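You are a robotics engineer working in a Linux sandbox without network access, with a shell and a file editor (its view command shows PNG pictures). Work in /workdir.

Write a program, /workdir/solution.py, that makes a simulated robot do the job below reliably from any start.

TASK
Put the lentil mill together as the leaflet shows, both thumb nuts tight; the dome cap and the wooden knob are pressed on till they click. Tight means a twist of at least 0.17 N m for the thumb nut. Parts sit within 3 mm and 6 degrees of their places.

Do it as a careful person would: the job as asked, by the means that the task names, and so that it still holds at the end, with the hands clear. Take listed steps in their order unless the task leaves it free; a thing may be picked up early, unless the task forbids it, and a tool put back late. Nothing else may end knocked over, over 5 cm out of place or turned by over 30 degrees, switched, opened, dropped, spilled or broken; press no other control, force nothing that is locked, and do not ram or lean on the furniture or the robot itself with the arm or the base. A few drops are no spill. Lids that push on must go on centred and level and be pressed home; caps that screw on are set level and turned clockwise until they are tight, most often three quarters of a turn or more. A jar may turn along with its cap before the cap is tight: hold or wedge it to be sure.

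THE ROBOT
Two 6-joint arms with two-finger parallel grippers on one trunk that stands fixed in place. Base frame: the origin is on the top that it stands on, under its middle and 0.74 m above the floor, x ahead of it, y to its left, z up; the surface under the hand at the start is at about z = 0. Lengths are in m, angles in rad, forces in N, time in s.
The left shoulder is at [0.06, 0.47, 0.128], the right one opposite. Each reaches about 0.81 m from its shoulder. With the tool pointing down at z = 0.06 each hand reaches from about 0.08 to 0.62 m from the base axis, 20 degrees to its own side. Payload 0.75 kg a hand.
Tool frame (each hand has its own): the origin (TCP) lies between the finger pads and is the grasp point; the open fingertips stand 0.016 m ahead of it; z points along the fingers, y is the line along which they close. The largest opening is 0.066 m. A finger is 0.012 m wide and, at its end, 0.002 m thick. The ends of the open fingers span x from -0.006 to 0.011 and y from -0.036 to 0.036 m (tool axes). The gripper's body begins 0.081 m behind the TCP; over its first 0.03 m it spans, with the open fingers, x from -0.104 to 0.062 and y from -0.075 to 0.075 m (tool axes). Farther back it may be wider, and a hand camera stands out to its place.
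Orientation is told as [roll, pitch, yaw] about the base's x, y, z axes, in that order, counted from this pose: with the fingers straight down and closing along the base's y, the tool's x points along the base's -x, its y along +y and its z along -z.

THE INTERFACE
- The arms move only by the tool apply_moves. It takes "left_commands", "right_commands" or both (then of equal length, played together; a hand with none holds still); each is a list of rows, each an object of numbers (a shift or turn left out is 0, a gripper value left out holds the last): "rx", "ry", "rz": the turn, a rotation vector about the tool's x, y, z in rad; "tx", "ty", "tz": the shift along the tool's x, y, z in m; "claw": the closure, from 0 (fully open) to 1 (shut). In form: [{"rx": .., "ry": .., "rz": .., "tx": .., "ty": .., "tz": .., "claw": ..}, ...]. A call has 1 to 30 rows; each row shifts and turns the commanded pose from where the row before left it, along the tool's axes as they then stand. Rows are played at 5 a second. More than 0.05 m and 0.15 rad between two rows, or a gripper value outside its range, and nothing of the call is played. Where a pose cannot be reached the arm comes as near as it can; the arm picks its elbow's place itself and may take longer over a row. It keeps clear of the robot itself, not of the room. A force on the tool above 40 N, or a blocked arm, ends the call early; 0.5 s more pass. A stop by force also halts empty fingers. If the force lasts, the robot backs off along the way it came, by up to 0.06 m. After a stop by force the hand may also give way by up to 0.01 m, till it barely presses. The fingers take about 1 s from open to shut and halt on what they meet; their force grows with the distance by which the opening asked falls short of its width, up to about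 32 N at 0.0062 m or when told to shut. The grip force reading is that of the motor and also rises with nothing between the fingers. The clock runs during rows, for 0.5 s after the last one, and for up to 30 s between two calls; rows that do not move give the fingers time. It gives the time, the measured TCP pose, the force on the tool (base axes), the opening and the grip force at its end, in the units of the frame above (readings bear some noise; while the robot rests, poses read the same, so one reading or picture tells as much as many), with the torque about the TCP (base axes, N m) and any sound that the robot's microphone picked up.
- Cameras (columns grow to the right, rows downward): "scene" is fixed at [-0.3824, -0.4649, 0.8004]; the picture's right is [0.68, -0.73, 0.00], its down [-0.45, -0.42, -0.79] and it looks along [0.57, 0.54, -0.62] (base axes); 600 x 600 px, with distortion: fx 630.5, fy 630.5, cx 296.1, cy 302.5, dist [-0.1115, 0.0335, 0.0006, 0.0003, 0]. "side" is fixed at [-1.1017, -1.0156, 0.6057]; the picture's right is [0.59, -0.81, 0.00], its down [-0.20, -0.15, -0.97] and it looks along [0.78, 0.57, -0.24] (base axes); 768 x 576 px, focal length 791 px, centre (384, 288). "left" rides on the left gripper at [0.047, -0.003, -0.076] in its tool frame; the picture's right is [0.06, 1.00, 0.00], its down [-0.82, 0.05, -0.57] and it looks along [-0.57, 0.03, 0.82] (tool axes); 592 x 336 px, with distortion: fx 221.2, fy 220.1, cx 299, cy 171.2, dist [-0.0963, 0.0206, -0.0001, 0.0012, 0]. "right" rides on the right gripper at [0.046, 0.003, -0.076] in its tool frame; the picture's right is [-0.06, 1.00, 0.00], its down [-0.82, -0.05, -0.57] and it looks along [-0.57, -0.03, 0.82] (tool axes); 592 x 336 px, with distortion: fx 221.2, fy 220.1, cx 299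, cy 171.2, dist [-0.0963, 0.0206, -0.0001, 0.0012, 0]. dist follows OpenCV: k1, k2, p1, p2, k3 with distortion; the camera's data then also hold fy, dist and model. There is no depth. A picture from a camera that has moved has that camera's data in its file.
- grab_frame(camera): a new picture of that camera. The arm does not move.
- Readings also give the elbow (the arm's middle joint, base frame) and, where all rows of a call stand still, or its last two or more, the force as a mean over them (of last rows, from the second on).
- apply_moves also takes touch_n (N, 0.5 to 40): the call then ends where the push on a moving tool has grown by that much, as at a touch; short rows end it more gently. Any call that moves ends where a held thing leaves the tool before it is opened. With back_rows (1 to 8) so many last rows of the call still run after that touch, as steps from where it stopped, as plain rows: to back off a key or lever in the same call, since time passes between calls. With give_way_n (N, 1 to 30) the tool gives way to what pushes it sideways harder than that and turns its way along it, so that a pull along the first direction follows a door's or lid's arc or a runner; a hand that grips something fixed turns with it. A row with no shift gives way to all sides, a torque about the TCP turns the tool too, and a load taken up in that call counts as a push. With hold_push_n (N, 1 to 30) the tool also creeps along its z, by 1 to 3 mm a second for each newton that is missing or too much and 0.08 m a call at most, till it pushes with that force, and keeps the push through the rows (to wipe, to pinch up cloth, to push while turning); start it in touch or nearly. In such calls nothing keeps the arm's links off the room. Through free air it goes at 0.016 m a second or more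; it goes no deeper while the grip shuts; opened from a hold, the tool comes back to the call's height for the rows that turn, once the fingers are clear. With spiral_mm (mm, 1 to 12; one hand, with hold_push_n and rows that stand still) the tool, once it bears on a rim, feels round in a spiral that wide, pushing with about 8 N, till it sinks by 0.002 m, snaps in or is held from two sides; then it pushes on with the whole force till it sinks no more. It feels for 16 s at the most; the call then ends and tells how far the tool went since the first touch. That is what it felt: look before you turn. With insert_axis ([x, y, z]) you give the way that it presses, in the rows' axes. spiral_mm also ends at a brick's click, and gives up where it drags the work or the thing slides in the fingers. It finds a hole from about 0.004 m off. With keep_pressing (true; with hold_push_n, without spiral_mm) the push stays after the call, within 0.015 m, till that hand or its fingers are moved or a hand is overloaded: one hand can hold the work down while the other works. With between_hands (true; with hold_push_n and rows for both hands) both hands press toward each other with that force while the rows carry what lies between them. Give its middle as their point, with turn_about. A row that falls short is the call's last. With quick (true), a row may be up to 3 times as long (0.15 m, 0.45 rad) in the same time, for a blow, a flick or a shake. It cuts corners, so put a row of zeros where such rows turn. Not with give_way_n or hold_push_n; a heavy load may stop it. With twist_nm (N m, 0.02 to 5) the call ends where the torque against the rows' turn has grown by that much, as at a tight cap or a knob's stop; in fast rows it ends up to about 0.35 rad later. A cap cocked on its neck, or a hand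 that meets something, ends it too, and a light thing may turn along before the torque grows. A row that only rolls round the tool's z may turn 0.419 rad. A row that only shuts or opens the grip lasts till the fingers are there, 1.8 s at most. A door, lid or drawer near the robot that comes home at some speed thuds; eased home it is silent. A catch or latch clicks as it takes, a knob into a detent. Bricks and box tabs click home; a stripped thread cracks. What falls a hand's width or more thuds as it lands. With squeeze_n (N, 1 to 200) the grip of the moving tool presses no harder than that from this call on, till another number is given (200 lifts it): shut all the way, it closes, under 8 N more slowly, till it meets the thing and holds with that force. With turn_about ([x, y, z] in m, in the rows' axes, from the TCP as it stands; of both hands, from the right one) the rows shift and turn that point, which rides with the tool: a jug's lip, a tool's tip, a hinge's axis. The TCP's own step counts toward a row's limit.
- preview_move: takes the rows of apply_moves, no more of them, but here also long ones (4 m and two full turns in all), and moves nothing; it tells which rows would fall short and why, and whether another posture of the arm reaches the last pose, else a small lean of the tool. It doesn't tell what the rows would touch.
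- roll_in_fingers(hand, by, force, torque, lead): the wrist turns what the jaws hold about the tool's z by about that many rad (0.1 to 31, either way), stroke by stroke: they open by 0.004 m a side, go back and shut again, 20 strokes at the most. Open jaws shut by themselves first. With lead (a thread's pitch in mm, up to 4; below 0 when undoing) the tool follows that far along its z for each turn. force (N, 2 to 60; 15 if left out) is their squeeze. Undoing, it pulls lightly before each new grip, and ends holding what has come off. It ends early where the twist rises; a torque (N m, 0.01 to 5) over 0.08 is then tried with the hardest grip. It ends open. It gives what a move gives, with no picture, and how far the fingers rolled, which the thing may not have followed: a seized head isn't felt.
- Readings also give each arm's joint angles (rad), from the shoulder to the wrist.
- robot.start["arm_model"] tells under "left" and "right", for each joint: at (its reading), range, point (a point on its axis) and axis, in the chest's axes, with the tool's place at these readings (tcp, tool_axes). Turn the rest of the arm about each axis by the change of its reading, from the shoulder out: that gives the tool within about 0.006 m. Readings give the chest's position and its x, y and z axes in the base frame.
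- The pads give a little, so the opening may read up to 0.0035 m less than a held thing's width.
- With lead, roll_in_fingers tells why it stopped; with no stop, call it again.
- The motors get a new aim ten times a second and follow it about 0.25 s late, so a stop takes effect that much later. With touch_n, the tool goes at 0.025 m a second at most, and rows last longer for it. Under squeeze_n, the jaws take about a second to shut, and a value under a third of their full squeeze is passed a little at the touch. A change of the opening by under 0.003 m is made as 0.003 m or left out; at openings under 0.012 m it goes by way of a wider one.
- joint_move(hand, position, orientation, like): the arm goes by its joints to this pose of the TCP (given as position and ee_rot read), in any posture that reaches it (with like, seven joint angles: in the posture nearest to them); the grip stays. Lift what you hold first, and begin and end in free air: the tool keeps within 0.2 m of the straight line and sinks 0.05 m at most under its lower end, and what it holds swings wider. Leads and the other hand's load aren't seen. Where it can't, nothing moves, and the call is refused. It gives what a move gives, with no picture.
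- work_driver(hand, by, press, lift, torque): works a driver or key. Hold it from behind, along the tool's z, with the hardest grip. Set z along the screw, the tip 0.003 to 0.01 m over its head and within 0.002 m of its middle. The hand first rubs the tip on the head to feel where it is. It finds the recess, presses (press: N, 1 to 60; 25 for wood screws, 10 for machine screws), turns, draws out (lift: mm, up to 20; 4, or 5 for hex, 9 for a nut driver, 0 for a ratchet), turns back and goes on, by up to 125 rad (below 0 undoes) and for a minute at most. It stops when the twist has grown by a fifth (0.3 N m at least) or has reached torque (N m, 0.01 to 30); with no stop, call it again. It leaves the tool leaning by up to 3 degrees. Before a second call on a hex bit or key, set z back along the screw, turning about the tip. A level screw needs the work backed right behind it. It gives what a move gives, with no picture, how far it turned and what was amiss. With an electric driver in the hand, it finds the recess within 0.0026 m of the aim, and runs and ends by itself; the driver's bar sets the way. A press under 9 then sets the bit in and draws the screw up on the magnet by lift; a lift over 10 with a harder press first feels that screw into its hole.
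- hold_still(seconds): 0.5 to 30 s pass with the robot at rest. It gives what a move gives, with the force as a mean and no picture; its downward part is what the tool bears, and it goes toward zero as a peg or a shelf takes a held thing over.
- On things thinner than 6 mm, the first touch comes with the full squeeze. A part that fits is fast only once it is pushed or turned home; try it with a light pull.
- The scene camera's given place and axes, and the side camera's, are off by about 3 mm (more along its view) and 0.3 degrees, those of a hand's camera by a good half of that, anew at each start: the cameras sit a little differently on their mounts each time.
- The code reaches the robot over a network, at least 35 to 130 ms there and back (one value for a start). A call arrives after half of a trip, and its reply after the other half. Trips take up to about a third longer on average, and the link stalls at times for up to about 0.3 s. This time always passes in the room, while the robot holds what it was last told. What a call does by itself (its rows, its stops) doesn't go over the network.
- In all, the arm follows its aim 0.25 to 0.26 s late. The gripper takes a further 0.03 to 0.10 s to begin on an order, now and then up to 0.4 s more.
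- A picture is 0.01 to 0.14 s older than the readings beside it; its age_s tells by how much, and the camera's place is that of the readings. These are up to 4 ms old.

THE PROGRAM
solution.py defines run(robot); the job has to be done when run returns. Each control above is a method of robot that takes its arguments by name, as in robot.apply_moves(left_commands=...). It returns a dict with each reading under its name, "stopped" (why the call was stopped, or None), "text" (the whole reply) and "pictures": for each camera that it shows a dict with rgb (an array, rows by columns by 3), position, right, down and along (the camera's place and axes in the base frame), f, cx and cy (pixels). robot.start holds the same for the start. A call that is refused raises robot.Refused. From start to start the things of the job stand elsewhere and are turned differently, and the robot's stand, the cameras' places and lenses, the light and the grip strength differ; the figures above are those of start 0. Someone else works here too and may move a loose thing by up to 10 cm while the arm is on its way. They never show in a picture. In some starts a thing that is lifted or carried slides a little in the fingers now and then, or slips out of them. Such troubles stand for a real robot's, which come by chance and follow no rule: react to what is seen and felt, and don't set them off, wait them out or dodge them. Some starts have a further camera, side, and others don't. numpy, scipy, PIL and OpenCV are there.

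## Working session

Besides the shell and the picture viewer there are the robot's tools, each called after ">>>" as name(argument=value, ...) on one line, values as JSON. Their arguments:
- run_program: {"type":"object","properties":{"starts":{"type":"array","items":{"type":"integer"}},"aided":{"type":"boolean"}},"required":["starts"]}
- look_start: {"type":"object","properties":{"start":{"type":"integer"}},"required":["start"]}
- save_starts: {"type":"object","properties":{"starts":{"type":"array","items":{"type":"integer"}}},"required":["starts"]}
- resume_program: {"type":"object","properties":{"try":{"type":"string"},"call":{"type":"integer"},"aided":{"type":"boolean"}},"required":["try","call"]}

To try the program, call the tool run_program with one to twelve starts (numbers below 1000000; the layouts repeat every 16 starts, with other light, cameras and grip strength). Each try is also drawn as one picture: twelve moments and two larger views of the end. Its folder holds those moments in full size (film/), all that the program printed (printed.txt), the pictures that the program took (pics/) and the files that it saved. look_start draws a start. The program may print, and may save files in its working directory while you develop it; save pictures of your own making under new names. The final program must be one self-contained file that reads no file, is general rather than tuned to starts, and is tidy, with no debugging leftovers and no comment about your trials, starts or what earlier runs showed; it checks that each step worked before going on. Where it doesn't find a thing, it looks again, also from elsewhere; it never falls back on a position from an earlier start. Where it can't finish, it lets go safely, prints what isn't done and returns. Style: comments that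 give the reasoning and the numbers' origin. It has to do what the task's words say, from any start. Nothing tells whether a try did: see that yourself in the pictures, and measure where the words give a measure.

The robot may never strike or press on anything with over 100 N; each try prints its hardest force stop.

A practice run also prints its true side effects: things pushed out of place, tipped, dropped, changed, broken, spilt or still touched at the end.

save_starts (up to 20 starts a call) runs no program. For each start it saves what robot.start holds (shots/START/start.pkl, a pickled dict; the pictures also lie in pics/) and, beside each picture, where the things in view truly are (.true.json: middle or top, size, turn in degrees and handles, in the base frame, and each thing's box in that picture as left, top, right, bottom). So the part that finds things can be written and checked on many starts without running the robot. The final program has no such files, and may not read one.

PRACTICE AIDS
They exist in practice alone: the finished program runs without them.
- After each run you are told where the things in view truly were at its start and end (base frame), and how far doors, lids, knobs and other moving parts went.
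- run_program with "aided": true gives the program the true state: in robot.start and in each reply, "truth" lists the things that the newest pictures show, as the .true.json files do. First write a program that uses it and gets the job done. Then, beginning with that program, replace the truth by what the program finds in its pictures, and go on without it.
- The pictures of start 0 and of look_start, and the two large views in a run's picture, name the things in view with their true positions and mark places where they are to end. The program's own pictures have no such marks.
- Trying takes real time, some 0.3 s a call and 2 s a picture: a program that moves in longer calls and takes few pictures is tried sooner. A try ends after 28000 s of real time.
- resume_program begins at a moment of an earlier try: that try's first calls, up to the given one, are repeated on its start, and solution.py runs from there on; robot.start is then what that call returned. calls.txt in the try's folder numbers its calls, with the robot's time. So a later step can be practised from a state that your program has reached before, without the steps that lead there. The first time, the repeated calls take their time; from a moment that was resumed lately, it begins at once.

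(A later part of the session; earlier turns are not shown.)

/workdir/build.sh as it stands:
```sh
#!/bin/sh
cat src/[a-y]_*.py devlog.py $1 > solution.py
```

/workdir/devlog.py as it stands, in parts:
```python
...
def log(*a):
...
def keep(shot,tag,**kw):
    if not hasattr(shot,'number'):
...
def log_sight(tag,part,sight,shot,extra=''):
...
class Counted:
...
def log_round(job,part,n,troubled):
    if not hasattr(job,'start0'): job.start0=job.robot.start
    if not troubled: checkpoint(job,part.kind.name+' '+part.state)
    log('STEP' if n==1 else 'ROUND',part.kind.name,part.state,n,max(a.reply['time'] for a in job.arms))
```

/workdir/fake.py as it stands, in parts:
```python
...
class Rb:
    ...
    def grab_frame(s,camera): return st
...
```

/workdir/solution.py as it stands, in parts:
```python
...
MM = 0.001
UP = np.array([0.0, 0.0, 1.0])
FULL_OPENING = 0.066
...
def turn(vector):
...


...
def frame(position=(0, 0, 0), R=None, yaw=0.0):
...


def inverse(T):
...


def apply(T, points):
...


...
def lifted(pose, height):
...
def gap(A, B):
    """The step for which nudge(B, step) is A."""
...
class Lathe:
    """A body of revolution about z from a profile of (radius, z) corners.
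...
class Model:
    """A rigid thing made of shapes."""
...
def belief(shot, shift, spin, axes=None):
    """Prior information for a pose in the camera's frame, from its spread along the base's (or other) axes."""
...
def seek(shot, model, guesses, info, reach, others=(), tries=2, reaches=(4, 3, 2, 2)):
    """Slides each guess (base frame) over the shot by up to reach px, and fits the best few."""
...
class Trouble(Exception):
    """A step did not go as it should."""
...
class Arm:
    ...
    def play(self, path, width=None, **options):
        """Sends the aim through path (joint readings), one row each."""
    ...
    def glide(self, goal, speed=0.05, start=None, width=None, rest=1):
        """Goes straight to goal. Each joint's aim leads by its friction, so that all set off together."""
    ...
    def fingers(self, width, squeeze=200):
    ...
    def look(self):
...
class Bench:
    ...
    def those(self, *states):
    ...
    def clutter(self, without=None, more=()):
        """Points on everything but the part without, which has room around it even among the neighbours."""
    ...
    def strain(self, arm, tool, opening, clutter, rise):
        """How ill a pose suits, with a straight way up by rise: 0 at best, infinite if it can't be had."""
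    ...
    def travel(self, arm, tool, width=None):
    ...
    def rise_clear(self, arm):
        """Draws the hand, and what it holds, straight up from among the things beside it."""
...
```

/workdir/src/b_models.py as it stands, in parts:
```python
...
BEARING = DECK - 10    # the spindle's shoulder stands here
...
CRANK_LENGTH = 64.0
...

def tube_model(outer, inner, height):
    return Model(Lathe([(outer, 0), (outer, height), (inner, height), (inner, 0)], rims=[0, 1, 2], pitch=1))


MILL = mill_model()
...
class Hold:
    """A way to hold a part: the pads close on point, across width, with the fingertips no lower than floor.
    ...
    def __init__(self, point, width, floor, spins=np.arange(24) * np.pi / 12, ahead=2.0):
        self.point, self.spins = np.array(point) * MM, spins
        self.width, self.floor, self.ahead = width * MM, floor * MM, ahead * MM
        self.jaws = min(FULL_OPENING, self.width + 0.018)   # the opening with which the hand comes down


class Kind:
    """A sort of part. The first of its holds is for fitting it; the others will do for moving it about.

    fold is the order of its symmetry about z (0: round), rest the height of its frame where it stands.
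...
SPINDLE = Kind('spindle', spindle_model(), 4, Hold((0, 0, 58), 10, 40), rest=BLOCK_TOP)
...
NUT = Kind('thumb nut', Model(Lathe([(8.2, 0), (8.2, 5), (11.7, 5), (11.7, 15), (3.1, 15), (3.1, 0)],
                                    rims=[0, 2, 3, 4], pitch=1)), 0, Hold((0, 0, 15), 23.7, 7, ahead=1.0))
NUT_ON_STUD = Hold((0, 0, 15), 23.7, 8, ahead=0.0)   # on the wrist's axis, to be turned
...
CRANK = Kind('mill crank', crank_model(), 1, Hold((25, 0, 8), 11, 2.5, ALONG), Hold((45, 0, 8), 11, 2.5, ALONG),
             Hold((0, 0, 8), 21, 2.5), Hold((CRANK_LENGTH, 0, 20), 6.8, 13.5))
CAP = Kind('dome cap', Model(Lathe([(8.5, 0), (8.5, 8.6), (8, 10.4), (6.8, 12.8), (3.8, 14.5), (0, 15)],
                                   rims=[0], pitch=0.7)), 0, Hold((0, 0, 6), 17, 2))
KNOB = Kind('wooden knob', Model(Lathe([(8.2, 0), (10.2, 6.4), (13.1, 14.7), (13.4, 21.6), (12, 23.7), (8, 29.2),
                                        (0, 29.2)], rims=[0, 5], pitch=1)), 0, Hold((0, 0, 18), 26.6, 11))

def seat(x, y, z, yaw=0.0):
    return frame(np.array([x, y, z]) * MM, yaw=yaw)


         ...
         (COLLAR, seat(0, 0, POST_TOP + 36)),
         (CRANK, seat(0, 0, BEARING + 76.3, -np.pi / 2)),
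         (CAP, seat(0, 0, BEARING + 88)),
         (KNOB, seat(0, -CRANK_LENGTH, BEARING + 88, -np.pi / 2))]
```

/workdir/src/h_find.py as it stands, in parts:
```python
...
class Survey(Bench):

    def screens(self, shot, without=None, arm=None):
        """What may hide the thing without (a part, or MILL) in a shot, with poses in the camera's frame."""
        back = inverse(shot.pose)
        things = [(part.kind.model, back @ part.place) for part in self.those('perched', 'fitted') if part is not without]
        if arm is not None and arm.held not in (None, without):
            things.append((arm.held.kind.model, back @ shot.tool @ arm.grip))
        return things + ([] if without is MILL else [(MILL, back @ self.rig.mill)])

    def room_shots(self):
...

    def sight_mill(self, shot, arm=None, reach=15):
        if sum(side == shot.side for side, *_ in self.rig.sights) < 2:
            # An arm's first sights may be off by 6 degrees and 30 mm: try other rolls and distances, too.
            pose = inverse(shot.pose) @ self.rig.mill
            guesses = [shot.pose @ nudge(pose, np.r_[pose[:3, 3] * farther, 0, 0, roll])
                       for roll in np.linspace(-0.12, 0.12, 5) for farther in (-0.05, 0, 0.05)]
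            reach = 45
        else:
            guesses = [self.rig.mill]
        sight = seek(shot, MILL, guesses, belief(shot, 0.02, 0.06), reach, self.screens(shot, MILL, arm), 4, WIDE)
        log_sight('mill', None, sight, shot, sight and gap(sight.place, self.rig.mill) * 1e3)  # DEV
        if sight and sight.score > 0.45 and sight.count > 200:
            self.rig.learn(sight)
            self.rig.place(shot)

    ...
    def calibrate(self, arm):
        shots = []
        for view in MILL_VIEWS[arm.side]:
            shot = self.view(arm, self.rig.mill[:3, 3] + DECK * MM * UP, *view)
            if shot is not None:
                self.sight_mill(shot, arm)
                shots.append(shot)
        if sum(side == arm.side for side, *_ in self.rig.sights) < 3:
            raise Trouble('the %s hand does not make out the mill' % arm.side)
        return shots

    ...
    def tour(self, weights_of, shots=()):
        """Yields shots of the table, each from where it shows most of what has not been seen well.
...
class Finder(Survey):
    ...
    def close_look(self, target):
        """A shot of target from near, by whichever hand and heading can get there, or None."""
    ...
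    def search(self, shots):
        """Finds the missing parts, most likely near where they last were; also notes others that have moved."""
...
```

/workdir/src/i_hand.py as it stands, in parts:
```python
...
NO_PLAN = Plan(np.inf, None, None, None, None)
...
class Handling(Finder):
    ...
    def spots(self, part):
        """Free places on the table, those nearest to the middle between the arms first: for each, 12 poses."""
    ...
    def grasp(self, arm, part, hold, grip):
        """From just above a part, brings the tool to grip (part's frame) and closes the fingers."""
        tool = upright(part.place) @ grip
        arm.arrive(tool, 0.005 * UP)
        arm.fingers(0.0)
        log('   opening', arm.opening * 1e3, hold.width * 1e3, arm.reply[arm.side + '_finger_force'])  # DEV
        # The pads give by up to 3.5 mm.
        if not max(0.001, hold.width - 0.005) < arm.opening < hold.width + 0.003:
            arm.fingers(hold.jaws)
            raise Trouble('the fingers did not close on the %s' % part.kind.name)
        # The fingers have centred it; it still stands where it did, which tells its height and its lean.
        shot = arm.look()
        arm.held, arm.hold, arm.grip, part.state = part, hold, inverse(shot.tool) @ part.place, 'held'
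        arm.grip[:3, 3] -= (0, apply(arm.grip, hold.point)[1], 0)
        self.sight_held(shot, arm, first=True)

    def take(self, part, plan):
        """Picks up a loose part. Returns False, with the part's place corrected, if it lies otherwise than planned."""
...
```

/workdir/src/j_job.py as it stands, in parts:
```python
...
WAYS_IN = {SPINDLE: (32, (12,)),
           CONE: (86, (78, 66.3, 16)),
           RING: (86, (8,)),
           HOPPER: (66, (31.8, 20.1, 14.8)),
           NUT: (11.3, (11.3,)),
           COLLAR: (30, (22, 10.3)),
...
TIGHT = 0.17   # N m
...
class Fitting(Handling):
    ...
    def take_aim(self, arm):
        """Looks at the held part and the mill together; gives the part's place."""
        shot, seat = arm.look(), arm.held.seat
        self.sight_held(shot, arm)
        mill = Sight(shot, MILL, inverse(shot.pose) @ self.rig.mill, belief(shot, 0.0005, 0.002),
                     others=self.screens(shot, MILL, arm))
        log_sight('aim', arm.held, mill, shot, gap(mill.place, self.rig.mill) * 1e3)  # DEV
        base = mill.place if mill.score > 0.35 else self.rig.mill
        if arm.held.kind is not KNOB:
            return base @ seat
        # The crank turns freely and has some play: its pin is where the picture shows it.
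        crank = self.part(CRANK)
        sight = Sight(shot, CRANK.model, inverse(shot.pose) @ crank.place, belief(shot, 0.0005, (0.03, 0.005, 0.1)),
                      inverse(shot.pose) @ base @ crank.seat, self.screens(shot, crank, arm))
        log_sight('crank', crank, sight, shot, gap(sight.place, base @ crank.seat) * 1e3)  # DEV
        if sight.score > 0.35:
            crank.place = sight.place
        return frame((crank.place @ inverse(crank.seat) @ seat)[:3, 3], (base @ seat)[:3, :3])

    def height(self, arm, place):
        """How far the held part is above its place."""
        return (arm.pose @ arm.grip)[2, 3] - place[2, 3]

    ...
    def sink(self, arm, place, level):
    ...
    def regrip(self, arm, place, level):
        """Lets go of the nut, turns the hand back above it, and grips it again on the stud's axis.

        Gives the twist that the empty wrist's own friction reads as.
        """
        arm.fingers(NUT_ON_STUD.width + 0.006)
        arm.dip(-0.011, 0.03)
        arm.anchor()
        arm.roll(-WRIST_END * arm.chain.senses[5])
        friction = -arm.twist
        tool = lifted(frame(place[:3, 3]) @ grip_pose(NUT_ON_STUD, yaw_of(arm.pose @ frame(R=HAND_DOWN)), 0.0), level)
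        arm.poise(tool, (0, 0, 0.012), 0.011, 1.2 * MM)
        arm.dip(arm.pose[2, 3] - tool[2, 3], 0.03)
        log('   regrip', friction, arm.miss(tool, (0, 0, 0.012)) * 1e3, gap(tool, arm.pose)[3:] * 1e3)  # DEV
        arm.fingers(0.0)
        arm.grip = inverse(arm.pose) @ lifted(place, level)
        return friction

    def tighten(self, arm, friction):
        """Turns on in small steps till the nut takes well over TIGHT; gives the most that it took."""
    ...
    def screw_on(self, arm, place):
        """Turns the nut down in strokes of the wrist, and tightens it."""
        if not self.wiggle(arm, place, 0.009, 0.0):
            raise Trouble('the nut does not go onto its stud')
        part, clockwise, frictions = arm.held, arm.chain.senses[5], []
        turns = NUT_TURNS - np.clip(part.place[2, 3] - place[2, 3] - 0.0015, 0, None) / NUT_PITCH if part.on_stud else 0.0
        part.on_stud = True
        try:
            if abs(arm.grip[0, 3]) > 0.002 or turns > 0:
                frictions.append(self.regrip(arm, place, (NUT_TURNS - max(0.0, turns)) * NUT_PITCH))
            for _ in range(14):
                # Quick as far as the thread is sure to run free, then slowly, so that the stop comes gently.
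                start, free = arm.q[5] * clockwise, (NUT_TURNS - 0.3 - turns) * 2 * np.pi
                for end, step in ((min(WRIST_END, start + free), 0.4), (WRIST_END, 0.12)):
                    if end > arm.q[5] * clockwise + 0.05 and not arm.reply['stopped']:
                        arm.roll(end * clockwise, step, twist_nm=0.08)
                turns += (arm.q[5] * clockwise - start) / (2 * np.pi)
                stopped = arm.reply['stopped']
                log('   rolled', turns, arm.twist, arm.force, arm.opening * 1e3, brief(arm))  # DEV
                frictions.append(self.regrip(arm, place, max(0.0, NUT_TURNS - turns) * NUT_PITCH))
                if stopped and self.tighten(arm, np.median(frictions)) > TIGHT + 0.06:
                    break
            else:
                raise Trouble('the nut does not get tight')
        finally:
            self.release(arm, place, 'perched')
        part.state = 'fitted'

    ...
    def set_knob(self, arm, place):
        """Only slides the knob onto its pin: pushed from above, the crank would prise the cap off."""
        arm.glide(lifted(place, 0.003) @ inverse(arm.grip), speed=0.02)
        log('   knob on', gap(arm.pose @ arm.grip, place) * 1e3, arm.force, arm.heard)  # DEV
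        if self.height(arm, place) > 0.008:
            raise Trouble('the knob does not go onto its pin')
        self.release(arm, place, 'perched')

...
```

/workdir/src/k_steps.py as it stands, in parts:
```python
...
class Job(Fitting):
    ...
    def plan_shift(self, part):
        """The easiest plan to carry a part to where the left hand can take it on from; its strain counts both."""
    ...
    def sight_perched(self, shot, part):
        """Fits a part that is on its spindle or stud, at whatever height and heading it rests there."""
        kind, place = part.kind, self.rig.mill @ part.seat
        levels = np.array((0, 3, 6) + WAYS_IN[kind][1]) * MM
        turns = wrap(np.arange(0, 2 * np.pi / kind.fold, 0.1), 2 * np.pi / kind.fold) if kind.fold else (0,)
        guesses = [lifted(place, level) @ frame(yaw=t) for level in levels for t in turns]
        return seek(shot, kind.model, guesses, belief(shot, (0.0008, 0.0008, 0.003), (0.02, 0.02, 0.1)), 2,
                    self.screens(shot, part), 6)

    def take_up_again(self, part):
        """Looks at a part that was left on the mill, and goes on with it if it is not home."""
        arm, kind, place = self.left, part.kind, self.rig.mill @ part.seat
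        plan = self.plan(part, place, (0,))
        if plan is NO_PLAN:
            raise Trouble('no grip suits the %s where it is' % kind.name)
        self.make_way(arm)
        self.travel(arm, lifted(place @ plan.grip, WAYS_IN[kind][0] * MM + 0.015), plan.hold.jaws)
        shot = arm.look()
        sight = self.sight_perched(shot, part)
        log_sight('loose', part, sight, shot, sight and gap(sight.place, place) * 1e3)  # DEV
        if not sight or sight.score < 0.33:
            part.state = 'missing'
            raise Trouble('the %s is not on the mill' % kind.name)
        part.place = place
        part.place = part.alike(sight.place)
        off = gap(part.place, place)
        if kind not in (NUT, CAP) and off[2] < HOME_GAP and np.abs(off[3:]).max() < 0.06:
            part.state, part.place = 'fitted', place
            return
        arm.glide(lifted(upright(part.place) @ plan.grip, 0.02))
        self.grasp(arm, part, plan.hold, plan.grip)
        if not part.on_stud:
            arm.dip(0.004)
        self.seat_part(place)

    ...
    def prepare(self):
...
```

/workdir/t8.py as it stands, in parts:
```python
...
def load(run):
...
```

```bash
cd /workdir && export OPENBLAS_NUM_THREADS=1
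python3 - <<'E'
import re
def sub(f,a,b):
    s=open(f).read();assert s.count(a)==1,(f,a,s.count(a));open(f,'w').write(s.replace(a,b))
sub('src/b_models.py',"""CAP = Kind('dome cap', Model(Lathe([(8.5, 0), (8.5, 8.6), (8, 10.4), (6.8, 12.8), (3.8, 14.5), (0, 15)],
                                   rims=[0], pitch=0.7)), 0, Hold((0, 0, 6), 17, 2))""",
"""CAP = Kind('dome cap', Model(dome(0)), 0, Hold((0, 0, 6), 17, 2))""")
sub('src/b_models.py',"""def tube_model(""","""def dome(height):
    return Lathe([(8.5, 0), (8.5, 8.6), (8, 10.4), (6.8, 12.8), (3.8, 14.5), (0, 15)], rims=[0], pitch=0.7,
                 place=frame(height * MM * UP))


def tube_model(""")
sub('src/b_models.py',"""

def seat(x""","""
CAPPED_CRANK = Model(*CRANK.model.shapes, dome(11.7))
CRANK_SAG = frame(R=turn((0, 0.05, 0)))   # the play on its square lets the crank hang by 3 degrees
PIN_TOP = np.array([CRANK_LENGTH, 0, 25]) * MM


def seat(x""")
sub('src/b_models.py',"(CRANK, seat(0, 0, BEARING + 76.3,","(CRANK, seat(0, 0, BEARING + 76.7,")
sub('src/b_models.py',"seat(0, -CRANK_LENGTH, BEARING + 88, -np.pi / 2)","seat(0, -CRANK_LENGTH - 1.2, BEARING + 85.2, -np.pi / 2)")
sub('src/h_find.py','''    def screens(self, shot, without=None, arm=None):
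        """What may hide the thing without (a part, or MILL) in a shot, with poses in the camera's frame."""
        back = inverse(shot.pose)
        things = [(part.kind.model, back @ part.place) for part in self.those('perched', 'fitted') if part is not without]
        if arm is not None and arm.held not in (None, without):
            things.append((arm.held.kind.model, back @ shot.tool @ arm.grip))
        return things + ([] if without is MILL else [(MILL, back @ self.rig.mill)])
''','''    def screens(self, shot, *sought):
        """What may hide the things sought (parts, or MILL) in a shot, with poses in the camera's frame."""
        things = [(part.kind.model, part.place) for part in self.those('perched', 'fitted') if part not in sought]
        things += [(arm.held.kind.model, arm.pose @ arm.grip) for arm in self.arms if arm.held not in (None, *sought)]
        things += [] if MILL in sought else [(MILL, self.rig.mill)]
        return [(model, inverse(shot.pose) @ place) for model, place in things]
''')
sub('src/h_find.py',"def sight_mill(self, shot, arm=None, reach=15):","def sight_mill(self, shot, reach=15):")
sub('src/h_find.py',"self.screens(shot, MILL, arm), 4","self.screens(shot, MILL), 4")
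sub('src/h_find.py',"self.sight_mill(shot, arm)","self.sight_mill(shot)")
sub('src/j_job.py',"self.sight_mill(shot, arm)","self.sight_mill(shot)")
sub('src/j_job.py',"others=self.screens(shot, MILL, arm))","others=self.screens(shot, MILL))")
s=open('src/j_job.py').read();a=s.index("        # The crank turns freely and has some play");b=s.index("    def height(self")
s=s[:a]+'''        pin = apply(self.sight_crank(shot, base), PIN_TOP)
        return frame(pin - WAYS_IN[KNOB][0] * MM * UP, (base @ seat)[:3, :3])

    def sight_crank(self, shot, mill):
        """The crank turns freely, and the spindle has a millimetre of play: it is where the picture shows it."""
        crank = self.part(CRANK)
        guesses = [mill @ crank.seat @ frame(yaw=t) @ CRANK_SAG for t in np.linspace(-0.3, 0.3, 13)]
        sight = seek(shot, CAPPED_CRANK, guesses, belief(shot, (0.001, 0.001, 0.0007), (0.01, 0.01, 0.1)), 3,
                     self.screens(shot, crank, self.part(CAP)), 3)
        log_sight('crank', crank, sight, shot, sight and gap(sight.place, guesses[6]) * 1e3)  # DEV
        if not sight or sight.score < 0.35:
            raise Trouble('the crank is not made out')
        crank.place = sight.place
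        return sight.place

'''+s[b:]
a=s.index("        arm.glide(lifted(place, 0.003) @ inverse(arm.grip), speed=0.02)\n        log('   knob on'");b=s.index("            raise Trouble('the knob does not go onto its pin')")
s=s[:a]+'''        self.sink(arm, place, 0.0015)
        log_knob(self, arm, place)  # DEV
        # On top of the pin, it bends the crank down but stays 4 mm or more too high.
        if self.height(arm, place) > 0.004:
'''+s[b:]
open('src/j_job.py','w').write(s)
sub('src/j_job.py',"""        arm.grip = inverse(arm.pose) @ lifted(place, level)
        return friction""","""        if not NUT_ON_STUD.fits(arm.opening):
            raise Trouble('the nut is not in the fingers')
        arm.grip = inverse(arm.pose) @ lifted(place, level)
        return friction""")
sub('src/j_job.py',"if stopped and self.tighten(arm, np.median(frictions)) > TIGHT + 0.06:","if stopped and self.tighten(arm, np.median(frictions)) > TIGHT + 0.06 and NUT_ON_STUD.fits(arm.opening):")
sub('src/b_models.py',"""   # the opening with which the hand comes down
""","""   # the opening with which the hand comes down

    def fits(self, opening):
        \"\"\"Whether shut fingers that read opening have the part between them; the pads give by up to 3.5 mm.\"\"\"
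        return max(0.001, self.width - 0.005) < opening < self.width + 0.003
""")
sub('src/i_hand.py',"""        # The pads give by up to 3.5 mm.
        if not max(0.001, hold.width - 0.005) < arm.opening < hold.width + 0.003:
            arm.fingers(hold.jaws)
""","""        if not hold.fits(arm.opening):
            arm.fingers(hold.jaws)
            part.state = 'missing'
""")
sub('src/k_steps.py',"""        guesses = [lifted(place, level) @ frame(yaw=t) for level in levels for t in turns]
""","""        # Below its last close fit it can only be headed the right way.
        guesses = [lifted(place, level) @ frame(yaw=t) for level in levels for t in (turns if level >= levels[-1] else (0,))]
""")
sub('src/k_steps.py',"if not sight or sight.score < 0.33:\n            part.state = 'missing'\n            raise Trouble('the %s is not on the mill'","if not sight or sight.score < 0.42:\n            part.state = 'missing'\n            raise Trouble('the %s is not on the mill'")
open('devlog.py','a').write('''def log_knob(job,arm,place):
    shot=arm.look();crank=job.part(CRANK);g=[crank.place@frame(R=turn((0,t,0))) for t in(0,0.05,0.1,0.15)]
    s=seek(shot,CAPPED_CRANK,g,belief(shot,0.0007,(0.05,0.01,0.05)),2,job.screens(shot,crank,job.part(CAP)),4)
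    log_sight('crank',crank,s,shot,s and gap(s.place,crank.place)*1e3);log('   knob on',job.height(arm,place)*1e3,[ (t['name'],t['tilt']) for t in shot.truth or [] if t['name']=='mill crank'])
''')
sub('devlog.py',"    if not troubled: checkpoint","    if max(a.reply['time'] for a in job.arms)>1900: raise Trouble('DEV time cap')\n    if not troubled: checkpoint")
E
cat > e9.py <<'E'

_run=run
def run(robot):
    T={t['name']:t for t in robot.start['truth']}
    key=tuple(np.round(T['spindle']['centre'][:2],2)) if 'spindle' in T else None
    if key not in DROPS: return _run(robot)
    robot=Counted(robot);job=Job(robot);job.prepare();job.search(job.first_shots)
    rng=np.random.default_rng(int(abs(robot.start['left_position'][1])*1e5));dropped=[]
    def truth_of(part):
        r=robot.grab_frame(camera='scene');return [t for t in r['truth'] if t['name']==part.kind.name]
    for part in [job.parts[i] for i in (9,7,5,6,10,2,3,8,4,0,1)]:
        try:
            plan=job.plan(part,part.place)
            if plan is NO_PLAN and part.kind is not SPINDLE: plan=job.plan_shift(part)
            if plan is NO_PLAN or not job.take(part,plan): log('skip',part.kind.name);continue
            arm=plan.arm;h=rng.choice([0.03,0.05,0.08,0.12]);spot=job.spots(part)[rng.integers(3)]
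            job.rise_clear(arm);clutter=job.clutter();grip=inverse(arm.grip)
            goal=min(spot,key=lambda p:job.strain(arm,lifted(p,h)@grip,0.03,clutter,0))
            job.travel(arm,lifted(goal,h)@grip)
            q=arm.aim_q.copy();q[0]+=rng.uniform(-0.12,0.12);arm.held=None
            try: arm.play(list(np.linspace(arm.aim_q,q,5)[1:])+[q]*3,FULL_OPENING)
            except Trouble as e: log('stop',e)
            arm.glide(lifted(arm.pose,0.06),width=FULL_OPENING)
            part.place=goal;part.state='missing';job.travel(arm,arm.home)
            log('DROP',part.kind.name,h,goal[:2,3]*1e3,truth_of(part));dropped.append(part)
            ts=[t for t in truth_of(part)]
            if ts:
                t=min(ts,key=lambda t:np.linalg.norm(np.array(t['centre'][:2])-goal[:2,3]));part.place=frame([*t['centre'][:2],0])@frame(-part.kind.middle);part.state='loose'
        except (Trouble,robot.Refused) as e:
            log('TROUBLE',part.kind.name,e)
            for a in job.arms:
                if a.held: a.fingers(FULL_OPENING);a.held=None
                job.rise_clear(a)
    for p in dropped: p.state='missing'
    for n,shot in zip(range(16),job.tour(lambda c:np.full(len(c),0.01)+np.exp(-(np.linalg.norm(c[:,:2]-(0.22,0.1),axis=1)/0.2)**2))): keep(shot,'droptour')
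    seen={}
    for d in dropped:
        for t in TRUTH.get(d.kind.name,[])[::-1][:1 if d.kind is not NUT else 6]: seen[(t['name'],round(t['centre'][0],2),round(t['centre'][1],2))]=t
    for t in seen.values():
        shot=job.close_look(np.array(t['centre'])) if t['centre'][2]>0 else None
        if shot is not None: keep(shot,'dropclose',target=t)
    for a in job.arms: job.travel(a,a.home)
E
python3 - <<'E'
import json,glob,numpy as np,pickle
ks=[]
for n in (1,2,5,6,9,10):
    t=json.load(open(glob.glob(f'shots/{n}/pics/*scene*.true.json')[0]));t=t if isinstance(t,list) else t.get('things',t)
    s=[x for x in t if x['name']=='spindle'];print(n,s and s[0]['centre']);ks.append(tuple(float(v) for v in np.round(s[0]['centre'][:2],2)))
open('e9.py','a').write('DROPS=%r\n'%ks)
E
./build.sh e9.py; python3 -c "exec(open('solution.py').read())"
```

```text
1 [0.416, -0.093, 0.059]
2 [0.377, -0.127, 0.059]
5 [0.404, -0.115, 0.059]
6 [0.446, -0.087, 0.059]
9 [0.404, -0.074, 0.059]
10 [0.386, -0.072, 0.059]
```

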